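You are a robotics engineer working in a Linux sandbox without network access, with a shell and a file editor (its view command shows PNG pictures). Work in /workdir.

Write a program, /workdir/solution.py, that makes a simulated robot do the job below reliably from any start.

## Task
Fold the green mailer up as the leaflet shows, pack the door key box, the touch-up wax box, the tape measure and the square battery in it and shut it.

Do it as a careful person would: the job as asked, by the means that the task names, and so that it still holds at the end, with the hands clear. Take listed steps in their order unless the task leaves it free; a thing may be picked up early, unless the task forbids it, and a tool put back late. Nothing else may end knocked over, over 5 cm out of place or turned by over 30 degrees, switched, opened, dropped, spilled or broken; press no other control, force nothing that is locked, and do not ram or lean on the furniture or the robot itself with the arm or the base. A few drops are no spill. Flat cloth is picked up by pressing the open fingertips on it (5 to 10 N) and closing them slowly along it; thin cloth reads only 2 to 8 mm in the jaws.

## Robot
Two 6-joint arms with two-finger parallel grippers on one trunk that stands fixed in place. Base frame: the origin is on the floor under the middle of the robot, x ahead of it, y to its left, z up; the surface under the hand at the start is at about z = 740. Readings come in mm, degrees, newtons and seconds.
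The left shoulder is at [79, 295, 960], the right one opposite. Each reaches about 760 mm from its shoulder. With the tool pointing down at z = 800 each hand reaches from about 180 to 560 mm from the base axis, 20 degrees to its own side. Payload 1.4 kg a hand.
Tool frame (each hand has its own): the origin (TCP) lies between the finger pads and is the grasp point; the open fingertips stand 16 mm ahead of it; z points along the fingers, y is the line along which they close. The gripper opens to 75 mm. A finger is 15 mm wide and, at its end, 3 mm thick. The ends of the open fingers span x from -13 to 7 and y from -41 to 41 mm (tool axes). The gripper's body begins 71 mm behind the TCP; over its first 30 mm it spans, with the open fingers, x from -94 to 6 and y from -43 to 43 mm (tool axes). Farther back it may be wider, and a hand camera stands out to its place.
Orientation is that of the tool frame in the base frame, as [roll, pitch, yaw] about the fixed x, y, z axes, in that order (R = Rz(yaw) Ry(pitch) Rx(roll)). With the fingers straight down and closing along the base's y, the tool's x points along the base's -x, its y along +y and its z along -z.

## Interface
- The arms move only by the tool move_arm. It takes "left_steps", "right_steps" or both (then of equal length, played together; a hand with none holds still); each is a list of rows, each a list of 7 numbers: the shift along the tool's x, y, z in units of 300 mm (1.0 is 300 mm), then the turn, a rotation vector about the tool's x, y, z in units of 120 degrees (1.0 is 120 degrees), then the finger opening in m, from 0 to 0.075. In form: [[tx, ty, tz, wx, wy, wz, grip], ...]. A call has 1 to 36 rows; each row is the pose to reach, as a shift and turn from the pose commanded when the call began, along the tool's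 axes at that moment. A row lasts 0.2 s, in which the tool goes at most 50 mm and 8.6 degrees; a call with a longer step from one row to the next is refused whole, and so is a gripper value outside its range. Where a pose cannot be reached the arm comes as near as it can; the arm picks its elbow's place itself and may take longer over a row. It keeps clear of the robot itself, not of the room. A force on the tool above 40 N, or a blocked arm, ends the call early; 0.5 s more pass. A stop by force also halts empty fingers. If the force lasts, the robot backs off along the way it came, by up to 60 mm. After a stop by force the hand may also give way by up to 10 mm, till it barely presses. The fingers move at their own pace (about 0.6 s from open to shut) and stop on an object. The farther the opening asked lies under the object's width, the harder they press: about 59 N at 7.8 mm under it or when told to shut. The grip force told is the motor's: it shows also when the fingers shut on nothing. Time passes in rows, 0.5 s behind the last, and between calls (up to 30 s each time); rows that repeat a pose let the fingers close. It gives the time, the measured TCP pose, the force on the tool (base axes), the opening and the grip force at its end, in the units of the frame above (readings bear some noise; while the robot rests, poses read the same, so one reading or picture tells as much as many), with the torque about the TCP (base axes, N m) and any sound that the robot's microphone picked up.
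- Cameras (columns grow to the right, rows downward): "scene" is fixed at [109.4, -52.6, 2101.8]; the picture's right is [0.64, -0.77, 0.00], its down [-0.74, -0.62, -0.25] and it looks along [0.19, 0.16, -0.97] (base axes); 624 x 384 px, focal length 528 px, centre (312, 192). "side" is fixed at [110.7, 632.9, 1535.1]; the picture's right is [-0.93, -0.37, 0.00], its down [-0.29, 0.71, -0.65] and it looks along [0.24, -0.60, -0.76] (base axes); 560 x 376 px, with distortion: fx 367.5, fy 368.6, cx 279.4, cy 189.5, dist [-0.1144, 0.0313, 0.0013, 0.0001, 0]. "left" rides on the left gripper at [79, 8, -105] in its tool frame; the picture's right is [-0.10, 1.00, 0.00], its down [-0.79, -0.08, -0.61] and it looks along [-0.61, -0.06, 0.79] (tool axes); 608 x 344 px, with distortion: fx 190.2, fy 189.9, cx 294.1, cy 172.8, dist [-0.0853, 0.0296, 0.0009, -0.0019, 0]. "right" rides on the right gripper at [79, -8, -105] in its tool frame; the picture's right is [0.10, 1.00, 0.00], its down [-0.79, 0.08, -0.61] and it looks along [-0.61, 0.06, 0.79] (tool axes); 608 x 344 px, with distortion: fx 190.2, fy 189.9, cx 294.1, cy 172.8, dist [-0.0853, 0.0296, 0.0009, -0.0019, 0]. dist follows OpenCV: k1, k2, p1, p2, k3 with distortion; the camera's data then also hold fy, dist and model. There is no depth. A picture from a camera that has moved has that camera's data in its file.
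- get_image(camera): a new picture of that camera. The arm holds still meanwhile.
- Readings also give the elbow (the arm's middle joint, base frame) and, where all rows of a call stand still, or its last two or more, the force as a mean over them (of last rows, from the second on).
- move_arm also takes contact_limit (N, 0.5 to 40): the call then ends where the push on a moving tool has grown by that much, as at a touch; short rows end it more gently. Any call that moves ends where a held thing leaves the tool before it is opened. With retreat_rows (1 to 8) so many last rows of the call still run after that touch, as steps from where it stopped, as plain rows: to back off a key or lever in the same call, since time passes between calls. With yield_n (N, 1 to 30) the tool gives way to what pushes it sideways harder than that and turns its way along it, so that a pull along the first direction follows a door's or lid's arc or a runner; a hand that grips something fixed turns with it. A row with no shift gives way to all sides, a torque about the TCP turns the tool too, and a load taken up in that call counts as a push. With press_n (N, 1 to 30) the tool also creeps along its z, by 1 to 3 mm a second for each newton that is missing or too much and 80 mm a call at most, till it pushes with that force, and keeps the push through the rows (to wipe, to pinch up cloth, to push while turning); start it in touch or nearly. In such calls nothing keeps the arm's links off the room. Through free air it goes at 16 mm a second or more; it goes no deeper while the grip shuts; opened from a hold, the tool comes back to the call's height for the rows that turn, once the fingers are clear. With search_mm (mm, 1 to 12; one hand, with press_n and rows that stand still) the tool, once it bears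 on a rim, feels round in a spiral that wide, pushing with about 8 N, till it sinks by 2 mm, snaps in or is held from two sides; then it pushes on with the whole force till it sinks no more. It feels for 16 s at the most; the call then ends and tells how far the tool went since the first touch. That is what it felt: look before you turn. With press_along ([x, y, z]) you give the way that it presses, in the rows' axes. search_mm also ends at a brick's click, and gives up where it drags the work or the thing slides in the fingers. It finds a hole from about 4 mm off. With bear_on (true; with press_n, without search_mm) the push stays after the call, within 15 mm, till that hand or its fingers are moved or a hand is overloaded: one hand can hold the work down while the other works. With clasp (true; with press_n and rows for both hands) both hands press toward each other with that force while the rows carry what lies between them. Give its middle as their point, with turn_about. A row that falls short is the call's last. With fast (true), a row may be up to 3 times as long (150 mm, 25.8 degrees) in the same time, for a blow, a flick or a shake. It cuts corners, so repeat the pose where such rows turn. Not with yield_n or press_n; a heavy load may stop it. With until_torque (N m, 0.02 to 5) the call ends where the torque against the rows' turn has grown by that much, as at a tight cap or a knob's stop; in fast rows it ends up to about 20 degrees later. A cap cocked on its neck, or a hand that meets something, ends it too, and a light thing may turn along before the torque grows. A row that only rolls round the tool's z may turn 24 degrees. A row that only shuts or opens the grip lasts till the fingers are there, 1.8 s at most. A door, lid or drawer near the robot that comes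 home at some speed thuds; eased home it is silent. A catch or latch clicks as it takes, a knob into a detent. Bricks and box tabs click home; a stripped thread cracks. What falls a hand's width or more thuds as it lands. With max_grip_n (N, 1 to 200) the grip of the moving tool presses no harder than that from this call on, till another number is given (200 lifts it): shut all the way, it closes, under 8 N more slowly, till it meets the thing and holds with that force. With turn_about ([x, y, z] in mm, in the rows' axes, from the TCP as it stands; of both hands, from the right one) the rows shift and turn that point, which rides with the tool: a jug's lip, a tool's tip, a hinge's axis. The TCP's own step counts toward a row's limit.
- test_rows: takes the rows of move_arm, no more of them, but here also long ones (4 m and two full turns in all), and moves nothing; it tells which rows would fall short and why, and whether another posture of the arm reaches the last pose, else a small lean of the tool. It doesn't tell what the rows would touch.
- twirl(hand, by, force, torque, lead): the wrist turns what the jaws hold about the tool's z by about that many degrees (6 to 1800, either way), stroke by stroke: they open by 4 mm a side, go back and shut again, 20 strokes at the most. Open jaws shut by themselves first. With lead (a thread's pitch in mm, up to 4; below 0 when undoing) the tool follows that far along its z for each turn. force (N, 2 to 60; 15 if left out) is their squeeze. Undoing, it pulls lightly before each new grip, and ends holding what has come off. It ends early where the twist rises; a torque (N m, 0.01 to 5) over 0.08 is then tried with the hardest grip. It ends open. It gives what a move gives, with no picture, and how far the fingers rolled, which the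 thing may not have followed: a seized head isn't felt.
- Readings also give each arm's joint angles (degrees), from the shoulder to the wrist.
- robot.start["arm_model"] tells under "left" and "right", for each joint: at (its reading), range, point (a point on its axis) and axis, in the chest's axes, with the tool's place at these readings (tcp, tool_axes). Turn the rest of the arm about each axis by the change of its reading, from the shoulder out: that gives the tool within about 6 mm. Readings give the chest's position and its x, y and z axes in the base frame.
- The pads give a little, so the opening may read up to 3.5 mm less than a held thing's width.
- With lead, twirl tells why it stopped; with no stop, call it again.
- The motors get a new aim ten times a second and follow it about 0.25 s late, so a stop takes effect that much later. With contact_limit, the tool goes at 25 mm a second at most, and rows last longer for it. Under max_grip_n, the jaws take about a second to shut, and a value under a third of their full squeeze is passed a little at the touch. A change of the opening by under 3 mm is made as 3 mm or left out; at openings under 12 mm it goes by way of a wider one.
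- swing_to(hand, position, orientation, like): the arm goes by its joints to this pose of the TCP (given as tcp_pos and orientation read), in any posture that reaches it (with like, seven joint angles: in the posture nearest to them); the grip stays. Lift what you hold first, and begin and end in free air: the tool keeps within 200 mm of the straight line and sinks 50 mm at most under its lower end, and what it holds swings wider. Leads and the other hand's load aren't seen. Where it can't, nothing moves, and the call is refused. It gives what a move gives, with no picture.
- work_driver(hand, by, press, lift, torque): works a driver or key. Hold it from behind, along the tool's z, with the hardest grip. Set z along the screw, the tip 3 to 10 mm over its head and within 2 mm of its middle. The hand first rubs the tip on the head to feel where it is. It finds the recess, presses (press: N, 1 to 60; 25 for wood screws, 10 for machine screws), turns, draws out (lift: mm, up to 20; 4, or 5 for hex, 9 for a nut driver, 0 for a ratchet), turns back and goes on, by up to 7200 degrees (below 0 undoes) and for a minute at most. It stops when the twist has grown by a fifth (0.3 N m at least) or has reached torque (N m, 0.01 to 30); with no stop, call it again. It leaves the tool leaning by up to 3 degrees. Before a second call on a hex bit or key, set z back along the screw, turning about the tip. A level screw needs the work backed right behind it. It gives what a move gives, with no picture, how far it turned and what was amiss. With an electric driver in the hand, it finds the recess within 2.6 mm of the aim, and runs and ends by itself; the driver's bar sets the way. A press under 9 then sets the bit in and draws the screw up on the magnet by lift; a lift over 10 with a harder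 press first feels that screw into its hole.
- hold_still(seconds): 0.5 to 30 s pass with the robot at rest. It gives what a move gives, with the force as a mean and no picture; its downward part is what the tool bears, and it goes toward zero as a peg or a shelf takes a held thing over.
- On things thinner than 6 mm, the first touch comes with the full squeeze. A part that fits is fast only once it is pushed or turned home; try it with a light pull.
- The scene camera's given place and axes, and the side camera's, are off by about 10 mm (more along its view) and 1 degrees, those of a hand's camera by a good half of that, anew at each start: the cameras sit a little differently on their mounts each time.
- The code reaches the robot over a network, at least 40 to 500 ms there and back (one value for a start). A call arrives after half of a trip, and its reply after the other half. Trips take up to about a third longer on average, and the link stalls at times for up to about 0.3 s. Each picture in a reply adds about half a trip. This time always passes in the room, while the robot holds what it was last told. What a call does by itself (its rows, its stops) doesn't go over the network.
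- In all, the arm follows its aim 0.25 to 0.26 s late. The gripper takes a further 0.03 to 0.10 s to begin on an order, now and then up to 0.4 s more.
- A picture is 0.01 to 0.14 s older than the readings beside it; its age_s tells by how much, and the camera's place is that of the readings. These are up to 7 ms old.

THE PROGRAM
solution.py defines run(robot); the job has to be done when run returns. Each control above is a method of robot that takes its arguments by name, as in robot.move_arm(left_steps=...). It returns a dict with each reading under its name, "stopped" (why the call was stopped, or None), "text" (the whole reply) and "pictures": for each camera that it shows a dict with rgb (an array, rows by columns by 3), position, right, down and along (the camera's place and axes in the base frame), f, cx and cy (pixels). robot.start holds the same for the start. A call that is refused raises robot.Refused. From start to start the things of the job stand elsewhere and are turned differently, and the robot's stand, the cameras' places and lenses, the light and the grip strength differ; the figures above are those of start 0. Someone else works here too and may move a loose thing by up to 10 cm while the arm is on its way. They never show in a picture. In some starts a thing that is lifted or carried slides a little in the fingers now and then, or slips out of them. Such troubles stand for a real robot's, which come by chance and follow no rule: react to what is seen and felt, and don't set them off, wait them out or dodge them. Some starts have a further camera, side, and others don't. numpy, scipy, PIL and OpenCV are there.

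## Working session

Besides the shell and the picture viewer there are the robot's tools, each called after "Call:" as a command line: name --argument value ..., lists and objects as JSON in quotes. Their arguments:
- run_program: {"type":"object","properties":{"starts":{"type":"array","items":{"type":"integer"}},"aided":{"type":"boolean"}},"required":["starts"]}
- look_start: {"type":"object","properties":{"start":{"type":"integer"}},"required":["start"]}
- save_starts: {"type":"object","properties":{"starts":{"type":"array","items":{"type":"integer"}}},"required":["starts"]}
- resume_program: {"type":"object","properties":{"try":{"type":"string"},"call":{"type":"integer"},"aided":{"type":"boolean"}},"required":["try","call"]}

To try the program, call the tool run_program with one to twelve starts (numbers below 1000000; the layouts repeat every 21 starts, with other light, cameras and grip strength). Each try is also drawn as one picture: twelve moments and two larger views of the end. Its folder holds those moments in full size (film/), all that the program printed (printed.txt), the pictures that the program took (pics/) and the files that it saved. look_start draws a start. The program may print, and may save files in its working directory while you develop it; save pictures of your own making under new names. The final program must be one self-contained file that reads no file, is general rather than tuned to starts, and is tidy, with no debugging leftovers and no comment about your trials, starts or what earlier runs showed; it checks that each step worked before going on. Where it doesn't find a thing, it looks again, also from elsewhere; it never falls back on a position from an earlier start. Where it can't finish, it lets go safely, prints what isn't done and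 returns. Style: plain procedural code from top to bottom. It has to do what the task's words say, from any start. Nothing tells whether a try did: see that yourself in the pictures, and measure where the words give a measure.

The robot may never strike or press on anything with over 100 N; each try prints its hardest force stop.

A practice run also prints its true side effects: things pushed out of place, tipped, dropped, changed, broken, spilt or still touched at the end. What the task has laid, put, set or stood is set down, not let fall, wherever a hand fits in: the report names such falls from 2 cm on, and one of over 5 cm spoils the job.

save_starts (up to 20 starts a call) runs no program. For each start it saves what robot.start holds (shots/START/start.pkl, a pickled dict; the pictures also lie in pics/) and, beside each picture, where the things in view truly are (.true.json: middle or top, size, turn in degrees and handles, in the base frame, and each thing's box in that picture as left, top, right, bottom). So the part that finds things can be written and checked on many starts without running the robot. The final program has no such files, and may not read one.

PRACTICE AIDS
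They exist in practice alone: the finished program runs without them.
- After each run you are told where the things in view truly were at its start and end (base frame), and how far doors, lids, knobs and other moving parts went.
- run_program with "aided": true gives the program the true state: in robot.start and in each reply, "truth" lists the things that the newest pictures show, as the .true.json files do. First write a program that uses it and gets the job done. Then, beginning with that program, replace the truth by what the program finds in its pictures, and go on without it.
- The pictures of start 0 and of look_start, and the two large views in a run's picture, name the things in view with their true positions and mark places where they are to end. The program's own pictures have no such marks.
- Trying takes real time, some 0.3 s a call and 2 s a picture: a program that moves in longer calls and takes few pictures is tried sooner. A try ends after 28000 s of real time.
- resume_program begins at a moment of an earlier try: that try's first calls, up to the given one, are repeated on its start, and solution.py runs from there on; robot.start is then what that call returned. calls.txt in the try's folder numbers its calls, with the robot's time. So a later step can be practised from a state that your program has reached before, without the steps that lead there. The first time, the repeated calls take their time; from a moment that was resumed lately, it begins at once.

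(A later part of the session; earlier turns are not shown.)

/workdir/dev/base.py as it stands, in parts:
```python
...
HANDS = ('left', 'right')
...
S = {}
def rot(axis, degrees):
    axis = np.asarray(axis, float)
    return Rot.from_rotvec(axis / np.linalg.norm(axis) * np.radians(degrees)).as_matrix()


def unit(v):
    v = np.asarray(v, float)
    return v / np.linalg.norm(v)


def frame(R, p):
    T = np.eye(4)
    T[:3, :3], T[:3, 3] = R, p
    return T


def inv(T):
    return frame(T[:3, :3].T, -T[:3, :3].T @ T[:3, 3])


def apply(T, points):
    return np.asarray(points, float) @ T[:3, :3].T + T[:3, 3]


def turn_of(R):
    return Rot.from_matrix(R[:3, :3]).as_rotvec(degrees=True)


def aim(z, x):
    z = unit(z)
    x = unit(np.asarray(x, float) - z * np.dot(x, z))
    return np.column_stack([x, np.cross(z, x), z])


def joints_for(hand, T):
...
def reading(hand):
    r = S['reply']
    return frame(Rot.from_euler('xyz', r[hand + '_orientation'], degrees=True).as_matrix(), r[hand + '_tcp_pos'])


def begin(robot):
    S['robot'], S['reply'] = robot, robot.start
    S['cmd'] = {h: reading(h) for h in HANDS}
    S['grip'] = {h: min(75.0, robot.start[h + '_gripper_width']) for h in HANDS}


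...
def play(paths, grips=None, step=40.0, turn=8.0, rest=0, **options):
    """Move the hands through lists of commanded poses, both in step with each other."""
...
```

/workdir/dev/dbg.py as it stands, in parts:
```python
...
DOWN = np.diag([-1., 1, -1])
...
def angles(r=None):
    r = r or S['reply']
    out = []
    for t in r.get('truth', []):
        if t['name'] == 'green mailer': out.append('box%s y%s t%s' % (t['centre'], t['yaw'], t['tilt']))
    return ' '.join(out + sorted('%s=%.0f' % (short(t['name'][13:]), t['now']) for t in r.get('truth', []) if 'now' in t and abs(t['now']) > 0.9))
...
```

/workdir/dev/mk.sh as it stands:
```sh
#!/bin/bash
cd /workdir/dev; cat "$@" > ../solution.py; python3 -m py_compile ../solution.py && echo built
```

Call:
run_program --starts '[13]' --aided true

```text
start 13: the program ran to its end; ended at 39 s after 28 calls; force stops 0; side effects: none; picture: runs/004_start13/film.png
truly, at the start (base frame, mm): green mailer middle [422.0, -1.0, 741.0], turned -81.0 degrees; door key box middle [590.0, 307.0, 748.0], turned 7.0 degrees; green mailer inside top [426.0, -1.0, 743.0], turned -81.0 degrees; touch-up wax box middle [395.0, 419.0, 748.0], turned -72.0 degrees; tape measure middle [575.0, -184.0, 748.0], turned 52.0 degrees; square battery middle [389.0, -312.0, 748.0], turned 158.0 degrees; green mailer right front ear middle [358.0, -121.0, 741.0], turned to -0.0 degrees (shut 90.0, open 0.0); green mailer right wall top middle [445.0, -150.0, 741.0], turned to 0.0 degrees (shut 90.0, open 0.0); green mailer right outer wall middle [440.0, -118.0, 741.0], turned to -0.0 degrees (shut 90.0, open 0.0); green mailer right inner wall middle [450.0, -181.0, 741.0], turned to 0.0 degrees (shut 90.0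, open 0.0); green mailer front wall middle [341.0, -14.0, 741.0], turned to 0.0 degrees (shut 90.0, open 0.0); green mailer right back ear middle [519.0, -97.0, 741.0], turned to 0.0 degrees (shut 90.0, open 0.0); green mailer back wall middle [505.0, 11.0, 741.0], turned to -0.0 degrees (shut 90.0, open 0.0); green mailer right lid wing middle [600.0, -74.0, 741.0], turned to 0.0 degrees (shut 90.0, open 0.0); green mailer left front ear middle [325.0, 94.0, 741.0], turned to -0.0 degrees (shut 90.0, open 0.0); green mailer left outer wall middle [405.0, 115.0, 741.0], turned to -0.0 degrees (shut 90.0, open 0.0)
truly, at the end (base frame, mm): green mailer middle [422.0, -1.0, 741.0], turned -81.0 degrees; door key box middle [590.0, 307.0, 748.0], turned 7.0 degrees; green mailer inside top [426.0, -1.0, 743.0], turned -81.0 degrees; touch-up wax box middle [395.0, 419.0, 748.0], turned -72.0 degrees; tape measure middle [575.0, -184.0, 748.0], turned 52.0 degrees; square battery middle [389.0, -312.0, 748.0], turned 158.0 degrees; green mailer left wall top middle [400.0, 147.0, 741.0], turned to 0.0 degrees (shut 90.0, open 0.0); green mailer left outer wall middle [405.0, 115.0, 741.0], turned to -0.0 degrees (shut 90.0, open 0.0); green mailer left inner wall middle [395.0, 178.0, 741.0], turned to 0.0 degrees (shut 90.0, open 0.0); green mailer front wall middle [341.0, -14.0, 741.0], turned to 0.0 degrees (shut 90.0, open 0.0); green mailer left back ear middle [487.0, 118.0, 741.0], turned to 0.0 degrees (shut 90.0, open 0.0); green mailer left front ear middle [325.0, 94.0, 741.0], turned to -0.0 degrees (shut 90.0, open 0.0); green mailer right outer wall middle [440.0, -118.0, 741.0], turned to -0.0 degrees (shut 90.0, open 0.0); green mailer right front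 ear middle [358.0, -121.0, 741.0], turned to -0.0 degrees (shut 90.0, open 0.0); green mailer back wall middle [505.0, 11.0, 741.0], turned to -0.0 degrees (shut 90.0, open 0.0); green mailer right wall top middle [445.0, -150.0, 741.0], turned to 0.0 degrees (shut 90.0, open 0.0)
truly, parts that move: green mailer right front ear turns from 90 (shut) to 0 (open) degrees: -0 at the start, -0 to -0 on the way, -0 at the end; green mailer right wall top turns from 90 (shut) to 0 (open) degrees: 0 at the start, 0 to 0 on the way, 0 at the end; green mailer right outer wall turns from 90 (shut) to 0 (open) degrees: -0 at the start, -0 to -0 on the way, -0 at the end; green mailer right inner wall turns from 90 (shut) to 0 (open) degrees: 0 at the start, 0 to 0 on the way, 0 at the end; green mailer front wall turns from 90 (shut) to 0 (open) degrees: 0 at the start, 0 to 0 on the way, 0 at the end; green mailer right back ear turns from 90 (shut) to 0 (open) degrees: 0 at the start, 0 to 0 on the way, 0 at the end; green mailer back wall turns from 90 (shut) to 0 (open) degrees: -0 at the start, -0 to -0 on the way, -0 at the end; green mailer right lid wing turns from 90 (shut) to 0 (open) degrees: 0 at the start, 0 to 0 on the way, 0 at the end
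0.2  0.5 -1.2] F [-5.5  2.9 -1.2] w 74.9 
lean-5 l t4.8 p [411.   -3.1 854.5] p-cmd [-1.1 -0.5  4.5] rot [-1.2 -0.5  0.7] F [-9.7  6.9 -1.2] w 74.9 
    [40.6 52.9 55.6 65.3 89.5  0.7] [40.6, 52.9, 0.0, 55.7, 65.3, 89.5, 0.7]
lean20 l t6.7 p [377.9 118.5 805.9] p-cmd [ 5.9 -4.2  5.9] rot [-1.2 -1.9  0.5] F [-0.7 -0.1  2.4] w 74.9 
    [29.6 57.4 65.  75.3 89.8  0.4] [29.6, 57.5, 0.0, 65.0, 75.4, 89.8, 0.4]
lean0 l t8.6 p [491.4 121.7 809.9] p-cmd [-2.3 -0.   9.9] rot [-0.4 -0.1  0. ] F [-11.    3.8   1. ] w 74.9 
    [22.3 64.7 44.1 71.  89.7  0. ] [22.3, 64.7, 0.0, 44.1, 71.0, 89.7, 0.1]
no -80 200
no 0 240
lean5 l t10.8 p [360.8 -12.3 789.9] p-cmd [-1.9 -1.9 -0.1] rot [-0.4  0.  -0.4] F [-3.7  3.5 -0.5] w 74.9 
    [46.  61.6 55.9 67.2 89.7 -0.1] [46.0, 61.6, 0.0, 55.9, 67.2, 89.7, -0.1]
lean20 l t13.0 p [419.5 170.  784.5] p-cmd [ 4.3 -0.   4.5] rot [-0.4 -1.2  0.3] F [-9.6  4.   1. ] w 74.9 
    [19.9 65.2 55.4 78.1 90.   0.1] [19.9, 65.2, 0.0, 55.3, 78.2, 89.9, 0.1]
no 0 100
r r t18.0 p [400.5 -28.3 833.9] p-cmd [0.5 1.7 3.9] rot [ 1.1 -0.6  0.8] F [-8.1 -4.9 -0.9] w 74.9 
g l t21.9 p [400.7 142.  880.1] p-cmd [0.7 2.  0.1] rot [0.8 0.1 0.8] F [-4.9 -0.3 -0.4] w 74.9 
g r t21.9 p [396.6 -31.2 888.3] p-cmd [ -3.4  -1.2 -11.7] rot [-0.5  1.6  0.5] F [-0.7 -0.9 -2.3] w 74.9 
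g l t24.5 p [400.9 141.9 880.3] p-cmd [0.9 1.9 0.3] rot [ 0.8 -0.1  0.8] F [-2.5 -0.1 -0.6] w 74.9 
g r t24.5 p [400.1 -30.4 905.2] p-cmd [ 0.1 -0.4  5.2] rot [ 0.8 -0.5 -1.1] F [-9.1 -7.9 -2.2] w 74.9 
g l t27.1 p [401.  141.8 880.4] p-cmd [1.  1.8 0.4] rot [ 0.8 -0.1  0.8] F [-3.2 -0.1 -0.1] w 74.9 
g r t27.1 p [400.3 -32.6 890.1] p-cmd [ 0.3 -2.6 -9.9] rot [-1.1  1.4 -1.1] F [8.2 6.2 1.2] w 74.9 
g l t29.2 p [401.1 141.7 880.4] p-cmd [1.1 1.7 0.4] rot [ 0.8 -0.1  0.7] F [-2.1  0.6 -0.2] w 74.9 
g r t29.2 p [399.6 -32.6 890. ] p-cmd [ -0.4  -2.6 -10. ] rot [-1.   1.3 -0.9] F [4.5 4.3 0.1] w 0.0 
g l t31.8 p [401.1 141.4 880.5] p-cmd [1.1 1.4 0.5] rot [ 0.8 -0.1  0.7] F [-2.5 -0.6  0. ] w 74.9 
g r t31.8 p [400.6 -32.6 892. ] p-cmd [ 0.6 -2.6 -8. ] rot [-0.8  1.1 -1. ] F [5.9 5.5 0.1] w 0.0 
g l t36.5 p [401.2 141.3 880.6] p-cmd [1.2 1.3 0.6] rot [ 0.7 -0.2  0.7] F [-2.6  0.   1.4] w 74.9 
g r t36.5 p [397.6 -28.3 893.7] p-cmd [-2.4  1.7 -6.3] rot [-0.5  1.   1. ] F [7.5 6.5 1.4] w 0.0 
g l t39.0 p [401.3 141.2 880.7] p-cmd [1.3 1.2 0.7] rot [ 0.7 -0.2  0.6] F [-2.3 -0.6  0. ] w 74.9 
g r t39.0 p [395.8 -28.4 892.2] p-cmd [-4.2  1.6 -7.8] rot [-0.5  1.2  1.1] F [5.8 4.7 0.9] w 0.0
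```

```bash
cd /workdir; ls runs/004_start13; cat > dev/mont.py <<'E'
import sys,cv2,numpy as np
# usage: mont.py cols scale gain files...
cols=int(sys.argv[1]); sc=float(sys.argv[2]); gain=float(sys.argv[3]); fs=sys.argv[4:]
ims=[cv2.imread(f) for f in fs]
w,h=int(608*sc),int(344*sc)
out=[]
for f,i in zip(fs,ims):
    k=min(w/i.shape[1],h/i.shape[0]); j=cv2.resize(i,None,fx=k,fy=k,interpolation=cv2.INTER_CUBIC if k>1 else cv2.INTER_AREA)[:h,:w]
    j=(255*(j/255.)**(1/gain)).astype(np.uint8)
    c=np.zeros((h,w,3),np.uint8); c[:j.shape[0],:j.shape[1]]=j
    cv2.putText(c,f.split('/')[-1][:-4],(3,14),0,0.5,(0,255,255),1); out.append(c)
while len(out)%cols: out.append(np.zeros_like(out[0]))
cv2.imwrite('/workdir/tmp/m.png',np.vstack([np.hstack(out[i:i+cols]) for i in range(0,len(out),cols)]))
E
python3 dev/mont.py 3 1 1.4 $(ls runs/004_start13/pics/*.png | grep -v 000_ | head -12)
```

```text
calls.txt
film
film.png
log.pkl
pics
printed.txt
solution.py
```

View /workdir/tmp/m.png

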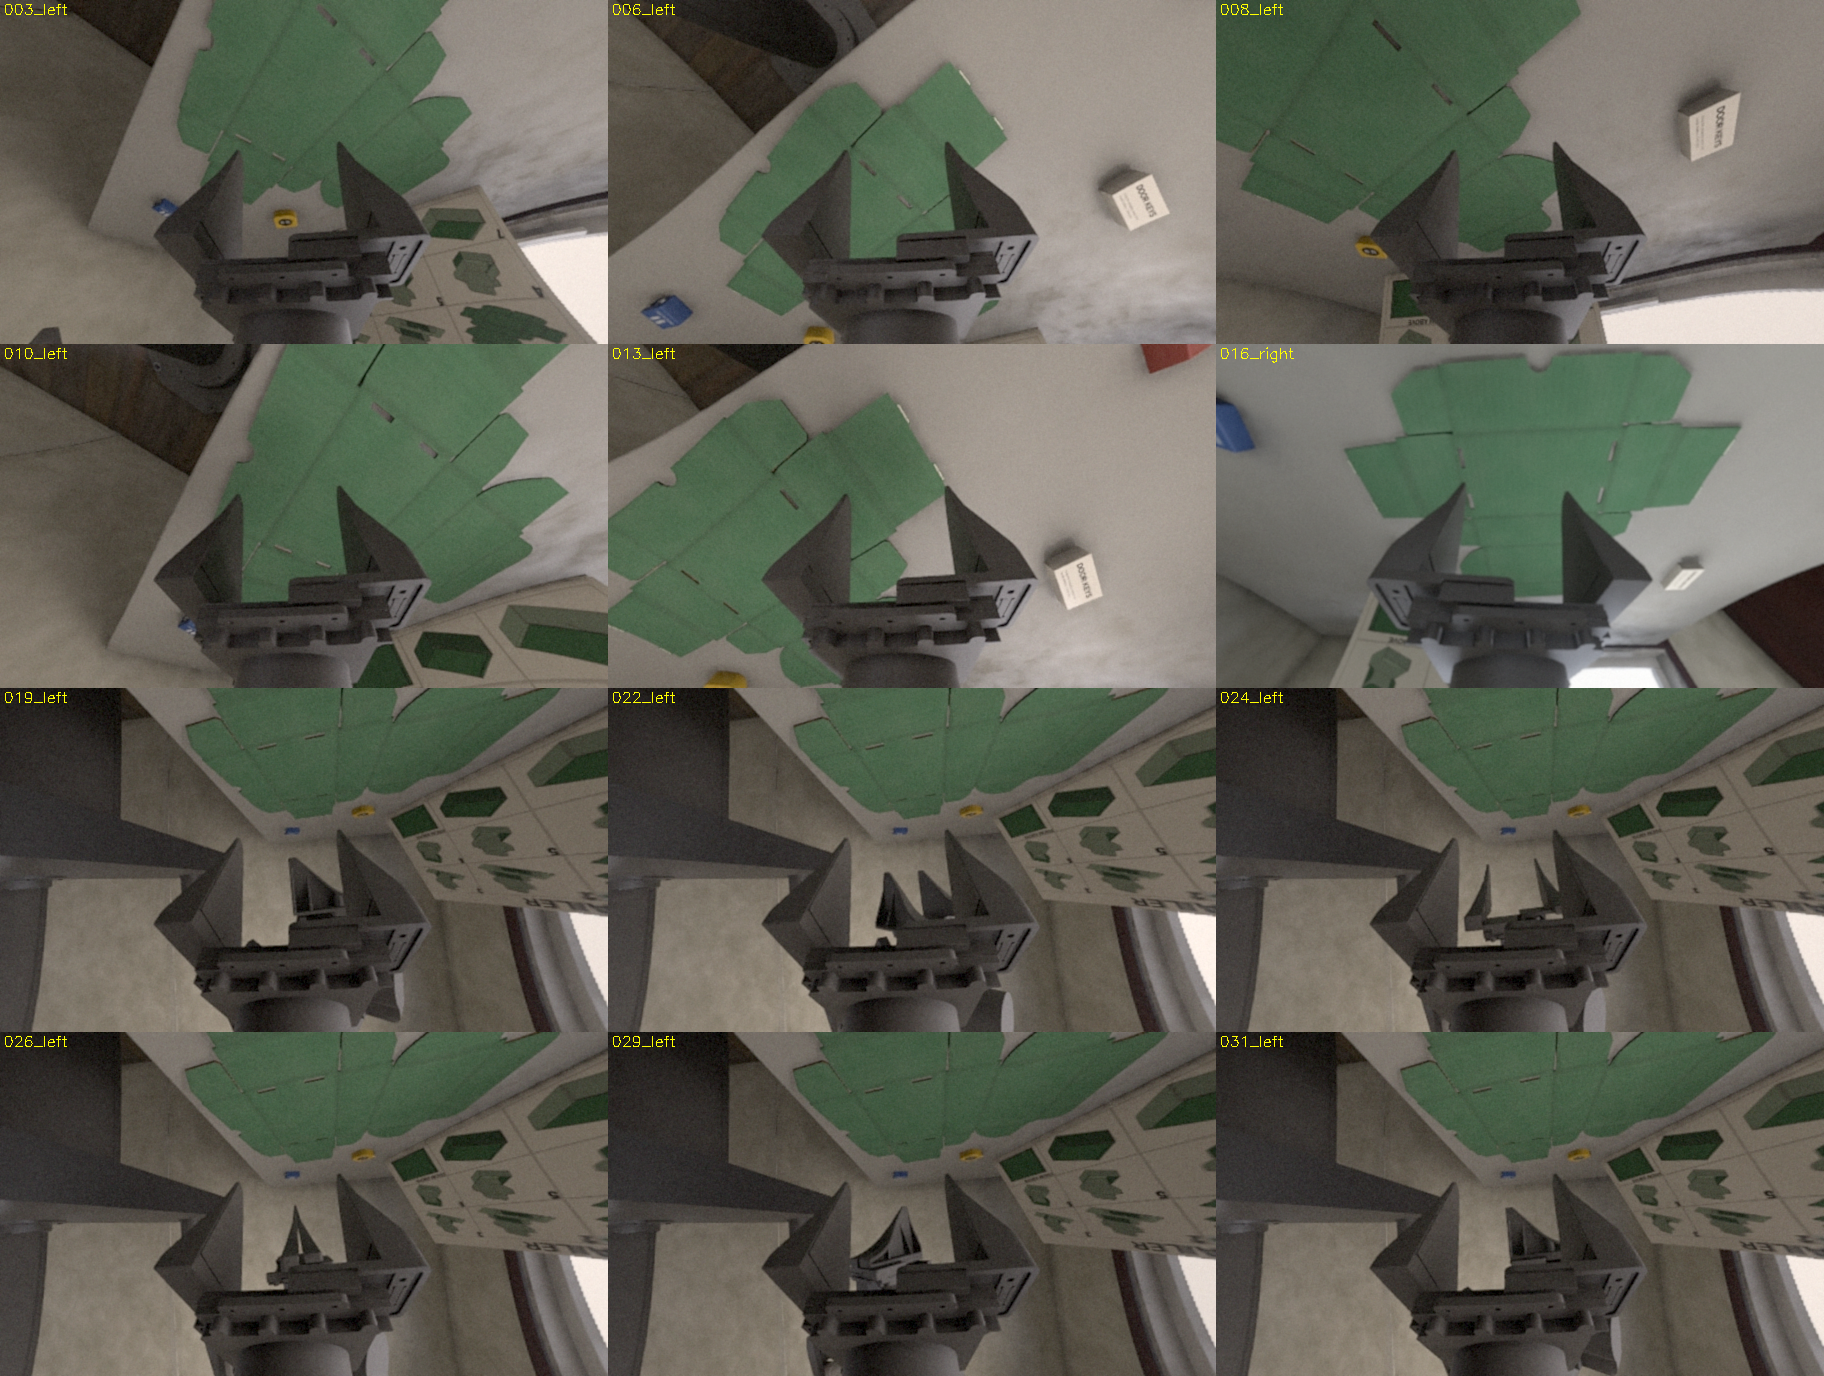

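```bash
cd /workdir; cat > dev/cam.py <<'E'


def camera_frame(pic):
    along = unit(pic['along'])
    return frame(aim(along, pic['right']), pic['position'])


def project(pic, C, points):
    """Pixels and depths of points for a camera standing at the frame C."""
    q = (np.asarray(points, float) - C[:3, 3]) @ C[:3, :3]
    depth = q[..., 2]
    x, y = q[..., 0] / np.maximum(depth, 1.0), q[..., 1] / np.maximum(depth, 1.0)
    k1, k2, p1, p2, k3 = pic['dist'] if pic.get('dist') is not None else (0, 0, 0, 0, 0)
    r2 = np.minimum(x * x + y * y, 4.0)
    k = 1 + r2 * (k1 + r2 * (k2 + r2 * k3))
    xd = x * k + 2 * p1 * x * y + p2 * (r2 + 2 * x * x)
    yd = y * k + p1 * (r2 + 2 * y * y) + 2 * p2 * x * y
    return np.stack([pic['f'] * xd + pic['cx'] - 0.5, pic.get('fy', pic['f']) * yd + pic['cy'] - 0.5], -1), depth


def sample(image, pixels):
    shape = pixels.shape[:-1]
    flat = np.clip(pixels.reshape(-1, 2), -5, 5000).astype(np.float32)
    pad = np.resize(flat, (-(-len(flat) // 512) * 512, 2)).reshape(-1, 512, 2)
    out = cv2.remap(image, pad, None, cv2.INTER_LINEAR, borderMode=cv2.BORDER_REPLICATE)
    return out.reshape(-1, *image.shape[2:])[:len(flat)].reshape(*shape, *image.shape[2:])
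E
cat > dev/loc.py <<'E'
import sys, json, pickle, glob
def loadpic(path):
    p = json.load(open(path + '.json')); p['rgb'] = cv2.imread(path + '.png')[..., ::-1].copy()
    return p
def rectify(pic, C, B, k=2.0, ur=(-230, 230), vr=(-130, 290), z=3.0):
    u, v = np.meshgrid(np.arange(ur[0], ur[1], 1 / k), np.arange(vr[1], vr[0], -1 / k))
    px, d = project(pic, C, apply(B, np.stack([u, v, u * 0 + z], -1)))
    return sample(pic['rgb'], px)
E
cat > tmp/t.py <<'E'
for f in ['base','cam','loc']: exec(open(f'/workdir/dev/{f}.py').read())
p=loadpic('runs/003_start2/pics/004_scene')
B=frame(rot(Z,-78),[460,10,740])
im=rectify(p,camera_frame(p),B,k=3,ur=(-250,250),vr=(-140,300))[...,::-1].astype(float)*1.7
im=np.clip(im,0,255).astype(np.uint8)
for u in range(-250,250,50): cv2.line(im,((u+250)*3,0),((u+250)*3,2000),(0,0,255),1)
for v in range(-100,300,50): cv2.line(im,(0,(300-v)*3),(2000,(300-v)*3),(0,0,255),1)
cv2.imwrite('tmp/m.png',im)
E
python3 tmp/t.py
```

```text
(no output)
```

View /workdir/tmp/m.png

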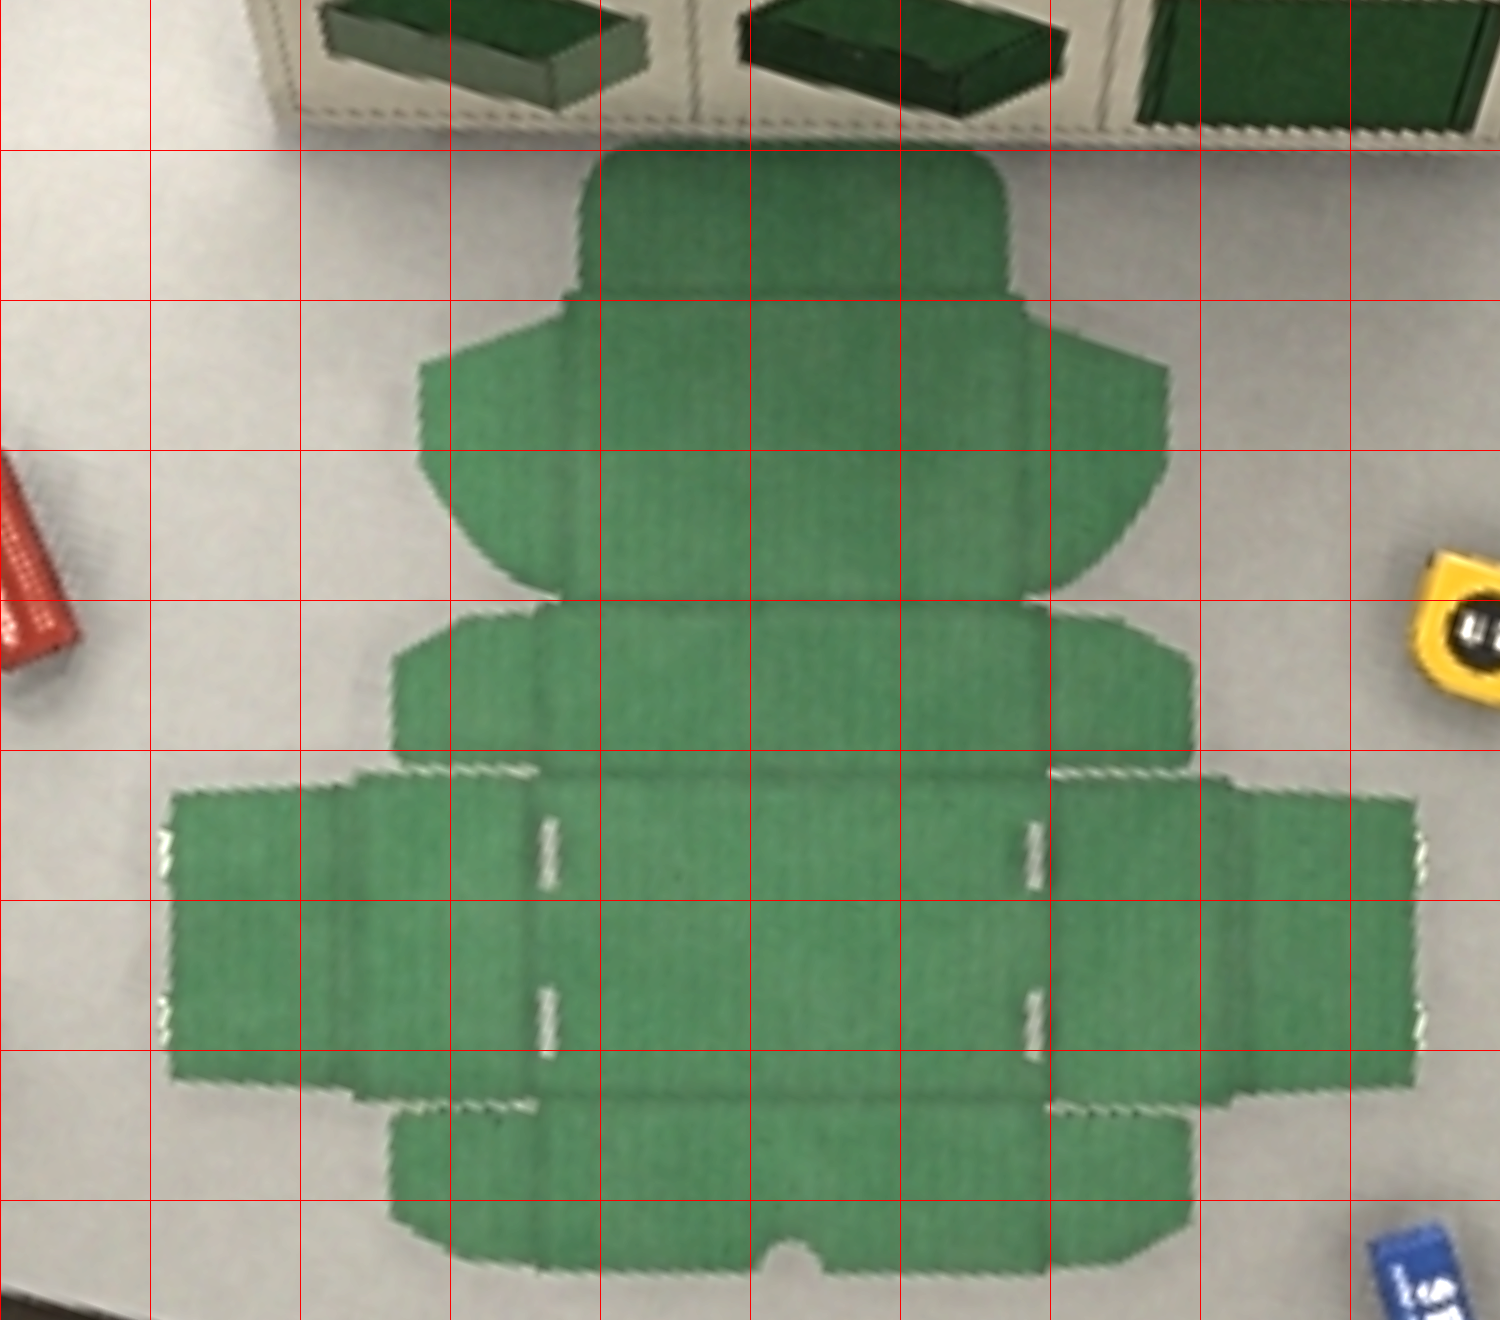

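```bash
cd /workdir; cat > dev/model.py <<'E'


CARD = 2.9
TABLE = 740.0


def mirrored(points):
    return [(-u, v) for u, v in points[::-1]]


def flipped(points):
    return [(u, -v) for u, v in points[::-1]]


EAR = [(85, 57), (130, 57), (133, 60.5), (133, 95), (109, 108), (85, 110.5)]
WING = [(77, 113), (85, 115), (94, 119.5), (106, 130), (117, 144), (125, 159), (125, 192), (77, 209)]
TUCK = [(71.5, 216.5), (71.5, 250), (70, 257), (66, 263), (60, 267), (53, 268)]
FRONT = [(0, -100.5), (5.5, -102), (9.5, -106), (11, -111.5), (85, -111.5), (85, -54)]
BACK = [(85, 54), (85, 111.7)]
BASE = [(88.3, -54), (88.3, 54)]
LID = [(77, 111.7), (77, 216.5)]
PANELS = {'base': (None, None, None, BASE + mirrored(BASE)),
          'front': ('base', (0, -54), -X, FRONT + mirrored(FRONT)[:-1]),
          'back': ('base', (0, 54), X, BACK + mirrored(BACK)),
          'lid': ('back', (0, 111.7), X, LID + mirrored(LID)),
          'tuck': ('lid', (0, 216.5), X, TUCK + mirrored(TUCK))}
for name, parent, hinge, shape in (('front ear', 'front', 85, flipped(EAR)), ('back ear', 'back', 85, EAR), ('wing', 'lid', 77, WING),
                                   ('outer', 'base', 88.3, [(88.3, -54.3), (146.3, -54.3), (146.3, 54.3), (88.3, 54.3)]),
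                                   ('top', 'outer', 146.3, [(146.3, -51), (153.2, -51), (153.2, 51), (146.3, 51)]),
                                   ('inner', 'top', 153.2, [(153.2, -50.5), (207.5, -47.5), (207.5, 47.5), (153.2, 50.5)])):
    for side, word in ((1, 'right '), (-1, 'left ')):
        PANELS[word + name] = (parent if parent in PANELS else word + parent, (side * hinge, 0), -side * Y,
                               shape if side > 0 else mirrored(shape))


def panel_frames(folds):
    """Where each panel's flat coordinates come to lie in the box frame at these fold angles."""
    frames = {'base': np.eye(4)}
    for name, (parent, hinge, axis, _) in PANELS.items():
        if parent:
            R, pivot = rot(axis, folds.get(name, 0.0)), np.array([*hinge, CARD / 2])
            frames[name] = frames[parent] @ frame(R, pivot - R @ pivot)
    return frames


def edge_samples(spacing=4.0):
    """Points along the cut edges of the flat blank: panel, place and outward normal."""
    names, points, normals = [], [], []
    shapes = [np.array(p[3], np.float32) for p in PANELS.values()]
    for name, shape in zip(PANELS, shapes):
        for a, b in zip(shape, np.roll(shape, -1, 0)):
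            length = np.linalg.norm(b - a)
            normal = np.array([b[1] - a[1], a[0] - b[0]]) / length
            count = max(1, round(length / spacing))
            for s in (np.arange(count) + 0.5) / count:
                p = a + s * (b - a)
                if all(cv2.pointPolygonTest(other, tuple(map(float, p + normal)), False) < 0 for other in shapes):
                    names.append(name), points.append([*p, 0]), normals.append([*normal, 0])
    return np.array(names), np.array(points), np.array(normals)
E
cat > dev/fit0.py <<'E'

def greenness(pic):
    rgb = pic['rgb'].astype(np.float32)
    return (rgb[..., 1] - (rgb[..., 0] + rgb[..., 2]) / 2) / (rgb.sum(-1) + 15)

def fit_cam(pic, C, B, ranges=(25, 16, 10, 6, 4, 3, 3), mask=None):
    from scipy.optimize import least_squares
    names, P, N = edge_samples()
    keep = ~((np.abs(np.abs(P[:, 1]) - 55.5) < 3) & (np.abs(P[:, 0]) < 136))
    P, N = P[keep], N[keep]
    g = greenness(pic)
    hi = np.percentile(g[g > 0.07], 60); lo = np.median(g[g < 0.05])
    g = np.clip((g - lo) / (hi - lo), 0, 1).astype(np.float32)
    C0 = C.copy(); Cb = inv(B) @ C; x = np.zeros(6)
    def cam(x): return frame(Rot.from_rotvec(np.radians(x[3:])).as_matrix() @ Cb[:3, :3], Cb[:3, 3] + x[:3])
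    for L in ranges:
        Cc = cam(x)
        Q = P.copy(); Q[:, 2] = np.where(((Cc[:3, 3] - P) * N).sum(1) > 0, 0, CARD)
        px, d = project(pic, Cc, Q)
        t = project(pic, Cc, Q + np.cross(Z, N))[0] - px
        n = np.stack([t[:, 1], -t[:, 0]], 1); n /= np.linalg.norm(n, axis=1)[:, None] + 1e-9
        n *= np.sign(((project(pic, Cc, Q + N)[0] - px) * n).sum(1))[:, None]
        off = np.arange(-L - 3, L + 3.01, 0.5)
        pp = px[:, None] + off[None, :, None] * n[:, None]
        prof = sample(g, pp)
        cs = np.cumsum(prof, 1)
        w = 6
        sc = ((cs[:, w:-w] - cs[:, :-2 * w]) - (cs[:, 2 * w:] - cs[:, w:-w])) / w
        o = off[w:-w] + 0.25
        k = np.argmax(sc - 0.15 * (o / L) ** 2, 1); i = np.arange(len(k))
        k = np.clip(k, 1, sc.shape[1] - 2)
        a, b, c = sc[i, k - 1], sc[i, k], sc[i, k + 1]
        e = o[k] + 0.5 * np.clip(0.5 * (a - c) / np.minimum(a - 2 * b + c, -1e-6), -1, 1)
        tg = px + e[:, None] * n
        H, W = g.shape
        ok = (b > 0.4) & (d > 20) & (tg[:, 0] > 4) & (tg[:, 0] < W - 5) & (tg[:, 1] > 4) & (tg[:, 1] < H - 5)
        if mask is not None: ok &= sample(mask, tg) < 0.01
        def res(x):
            return np.r_[((project(pic, cam(x), Q[ok])[0] - tg[ok]) * n[ok]).sum(1), x[:3] / 30, x[3:] / 8]
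        r = least_squares(res, x, loss='cauchy', f_scale=max(0.6, L / 5))
        x = r.x
    return B @ cam(x), (tg[ok], r.fun[:-6], P[ok], N[ok])
E
cat > tmp/t.py <<'E'
for f in ['base','cam','model','fit0','loc']: exec(open(f'/workdir/dev/{f}.py').read())
np.set_printoptions(precision=1, suppress=True, linewidth=200)
L=pickle.load(open('runs/004_start13/log.pkl','rb'))
B=frame(rot(Z,-81.1),[422.5,-1.3,740])
ims=[]
for e in L[:7]:
    p=e['pic']; C=camera_frame(p); h=e['cam']
    mask=np.zeros(p['rgb'].shape[:2],np.float32)
    cv2.fillPoly(mask,[np.array([(238,140),(250,150),(250,260),(285,228),(335,228),(330,135),(345,135),(410,195),(440,235),(400,344),(200,344),(145,235),(180,195)])],1)
    C2,(tg,r,_,_)=fit_cam(p,C,B,mask=mask)
    S['reply']=e['reply']; T=reading(h); T2=C2@inv(C)@T
    print(h,T[:3,3],'dcam',C2[:3,3]-C[:3,3],'drot',turn_of(C2@inv(C)),'dtcp',T2[:3,3]-T[:3,3],len(r),np.median(np.abs(r)).round(2), 'mount',(inv(T)@C)[:3,3])
    im=rectify(p,C2,B,k=3,ur=(-220,220),vr=(-125,280))[...,::-1].copy()
    im=np.clip(im*1.4,0,255).astype(np.uint8)
    for nm,(a,b,c,sh) in PANELS.items(): cv2.polylines(im,[np.round(np.array([((u+220)*3,(280-v)*3) for u,v in sh])).astype(np.int32)],True,(0,0,255),1)
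    ims.append(im)
cv2.imwrite('tmp/m.png',np.hstack([ims[0][:,:660],ims[2][:,:660],ims[5][:,:660]]))
E
python3 tmp/t.py
```

```text
left [411.   -3.1 854.5] dcam [-2.4 -3.3  5.1] drot [ 0.7 -1.9  0.8] dtcp [ 1.7 -1.3  6.5] 220 0.34 mount [  78.7    8.7 -104.7]
left [377.9 118.5 805.9] dcam [ 2.8 -6.4  2.4] drot [ 1.2 -1.8 -0. ] dtcp [ 6.7 -3.9  3. ] 189 0.3 mount [  79.3    8.5 -104.7]
left [491.4 121.7 809.9] dcam [-2.5 -3.3  5. ] drot [ 1.2 -1.6  0.6] dtcp [ 0.7 -0.4  6.2] 153 0.29 mount [  79.4    8.6 -104.5]
left [360.8 -12.3 789.9] dcam [-0.9 -6.1  3.5] drot [ 0.6 -2.2  0.2] dtcp [ 3.6 -4.8  4.7] 151 0.28 mount [  79.4    8.6 -104.4]
left [419.5 170.  784.5] dcam [ 1.7 -3.8  2.6] drot [ 1.5 -1.8  0.2] dtcp [ 5.8 -0.4  3.2] 228 0.3 mount [  79.2    8.5 -106.2]
right [400.5 -28.3 833.9] dcam [ 3.8 -3.3  2.7] drot [-0.7 -0.9 -0.5] dtcp [ 5.5 -5.2  3.9] 235 0.26 mount [  80.1   -7.9 -104.4]
left [400.7 142.  880.1] dcam [-0.1  5.2 10.8] drot [ 1.9 -1.   0.9] dtcp [2.2 5.4 6.3] 284 0.19 mount [  79.8    8.5 -105.1]
```

View /workdir/tmp/m.png

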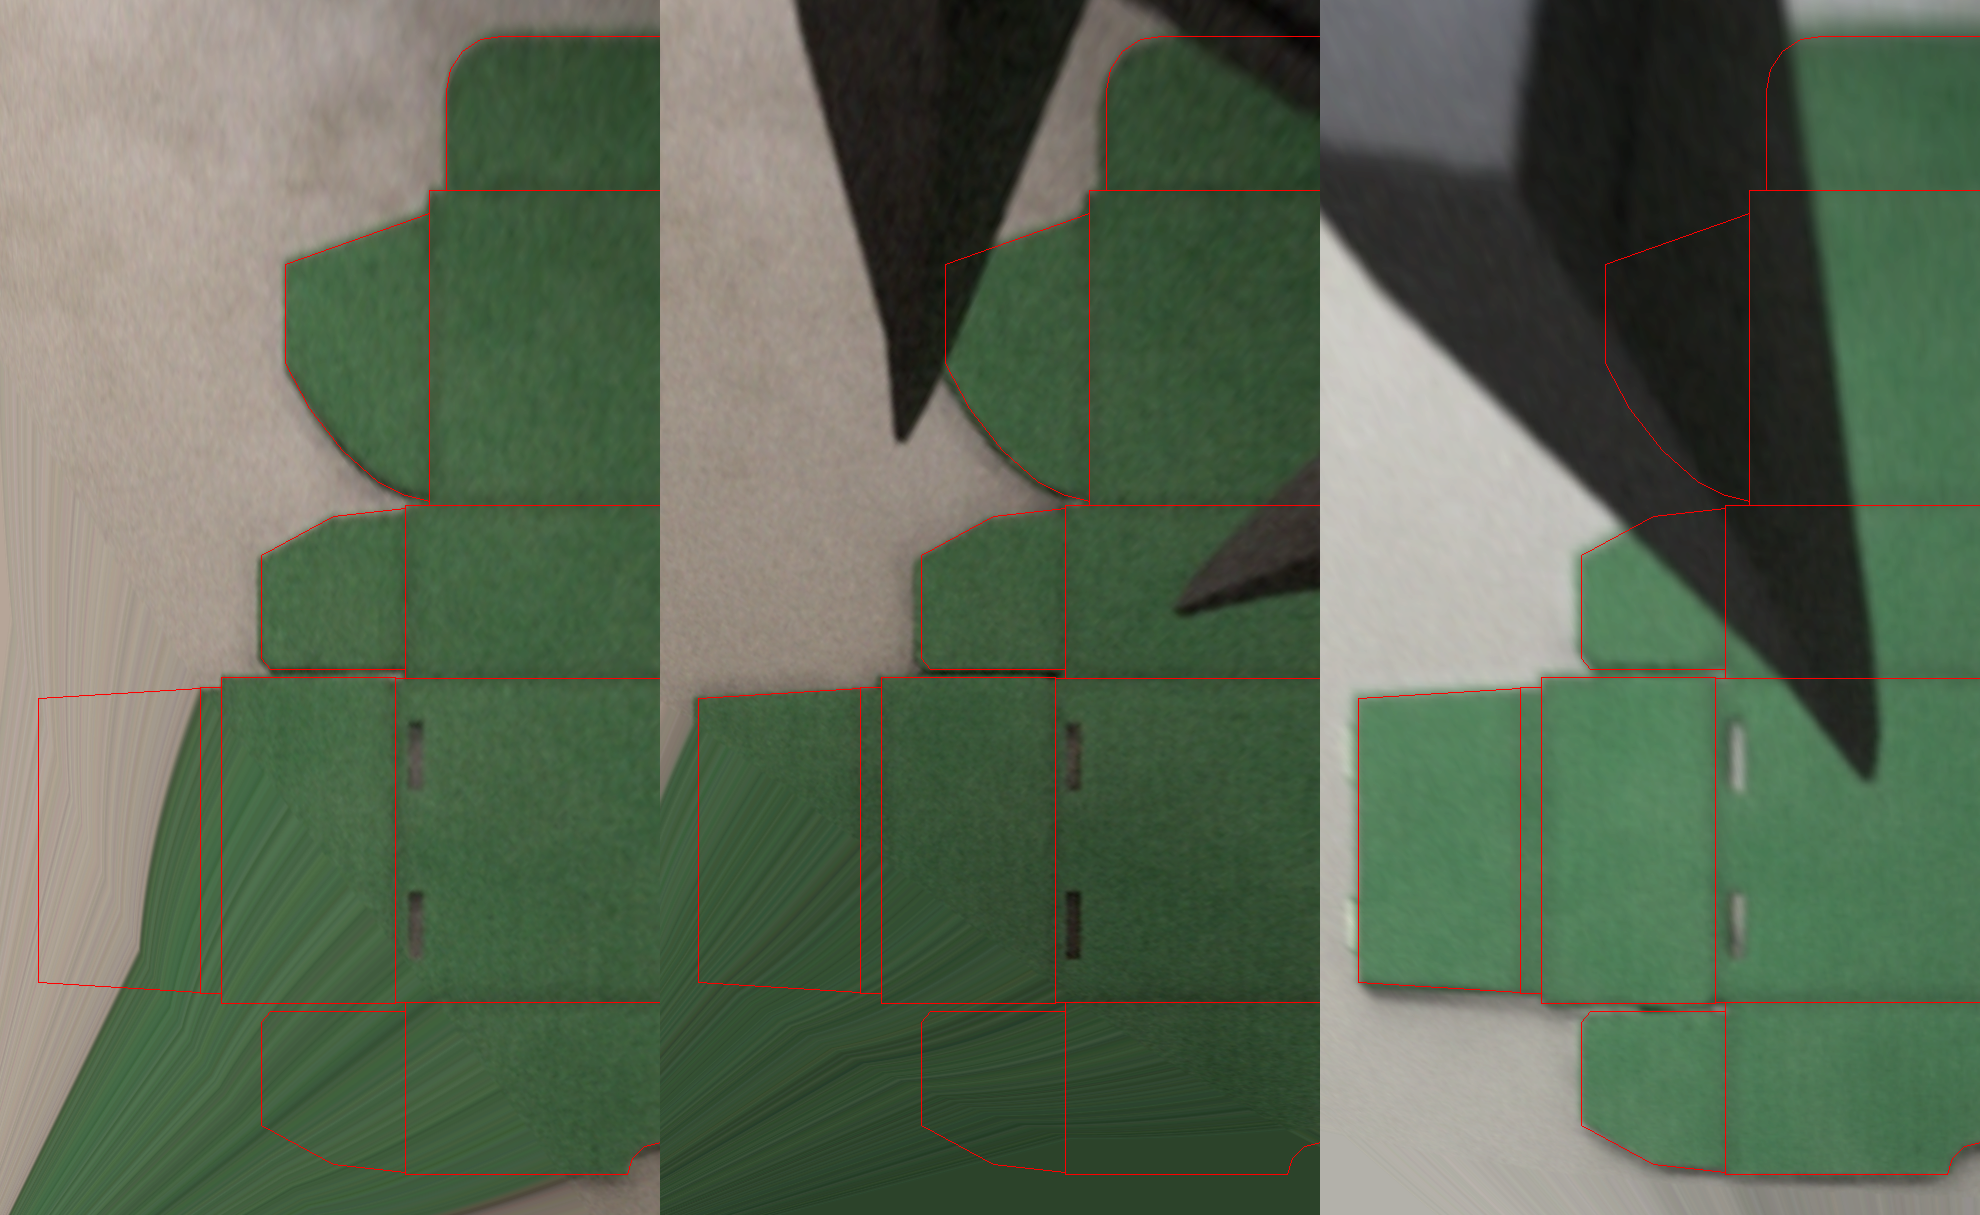

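```bash
cd /workdir; cat >> dev/base.py <<'E'


def pose_for(hand, q):
    side = 1 if hand == 'left' else -1
    A = rot(Z, -side * q[0])
    upper, fore, wrist = rot(Y, q[1]), rot(Y, q[1] + q[2] - 90), rot(Y, q[1] + q[2] + q[3] - 90)
    R = A @ wrist @ rot(Z, side * (q[4] - 90)) @ rot(X, -side * q[5]) @ np.array([[0, 0, 1], [0, 1, 0], [-1, 0, 0]])
    w = A @ (20 * X + upper @ [0, 0, 264.0] + fore @ [245.0, 0, 60.0] + wrist @ [74.0, 0, 0]) + [60, 300 * side, 960]
    return frame(R, w + 166.3 * R[:, 2] + 44.0 * R[:, 0])


def joint_reading(hand):
    return np.delete(S['reply'][hand + '_joint angles'], 2).astype(float)
E
cat > dev/e3.py <<'E'

def run(robot):
    begin(robot)
    rng = np.random.default_rng(1)
    data = []
    for base in ([400, 150, 820], [300, 200, 850], [520, 200, 830]):
        play({'left': [frame(DOWN, base)], 'right': [frame(DOWN, np.array(base) * [1, -1, 1])]}, rest=1)
        q0 = {h: joints_for(h, S['cmd'][h])[0] for h in HANDS}
        for k in range(26):
            amp = 3.0 if k < 14 else 1.0
            q = {h: q0[h] + rng.uniform(-amp, amp, 6) for h in HANDS}
            play({h: [pose_for(h, q[h])] for h in HANDS}, step=10 if k % 2 else 40, turn=2 if k % 2 else 8)
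            data.append([[np.r_[q[h], joint_reading(h), joints_for(h, reading(h))[0], S['reply'][h + '_ft_force'], S['reply'][h + '_ft_torque']] for h in HANDS]])
    np.save('data.npy', np.array(data)[:, 0])
E
dev/mk.sh base.py dbg.py e3.py
```

```text
built
```

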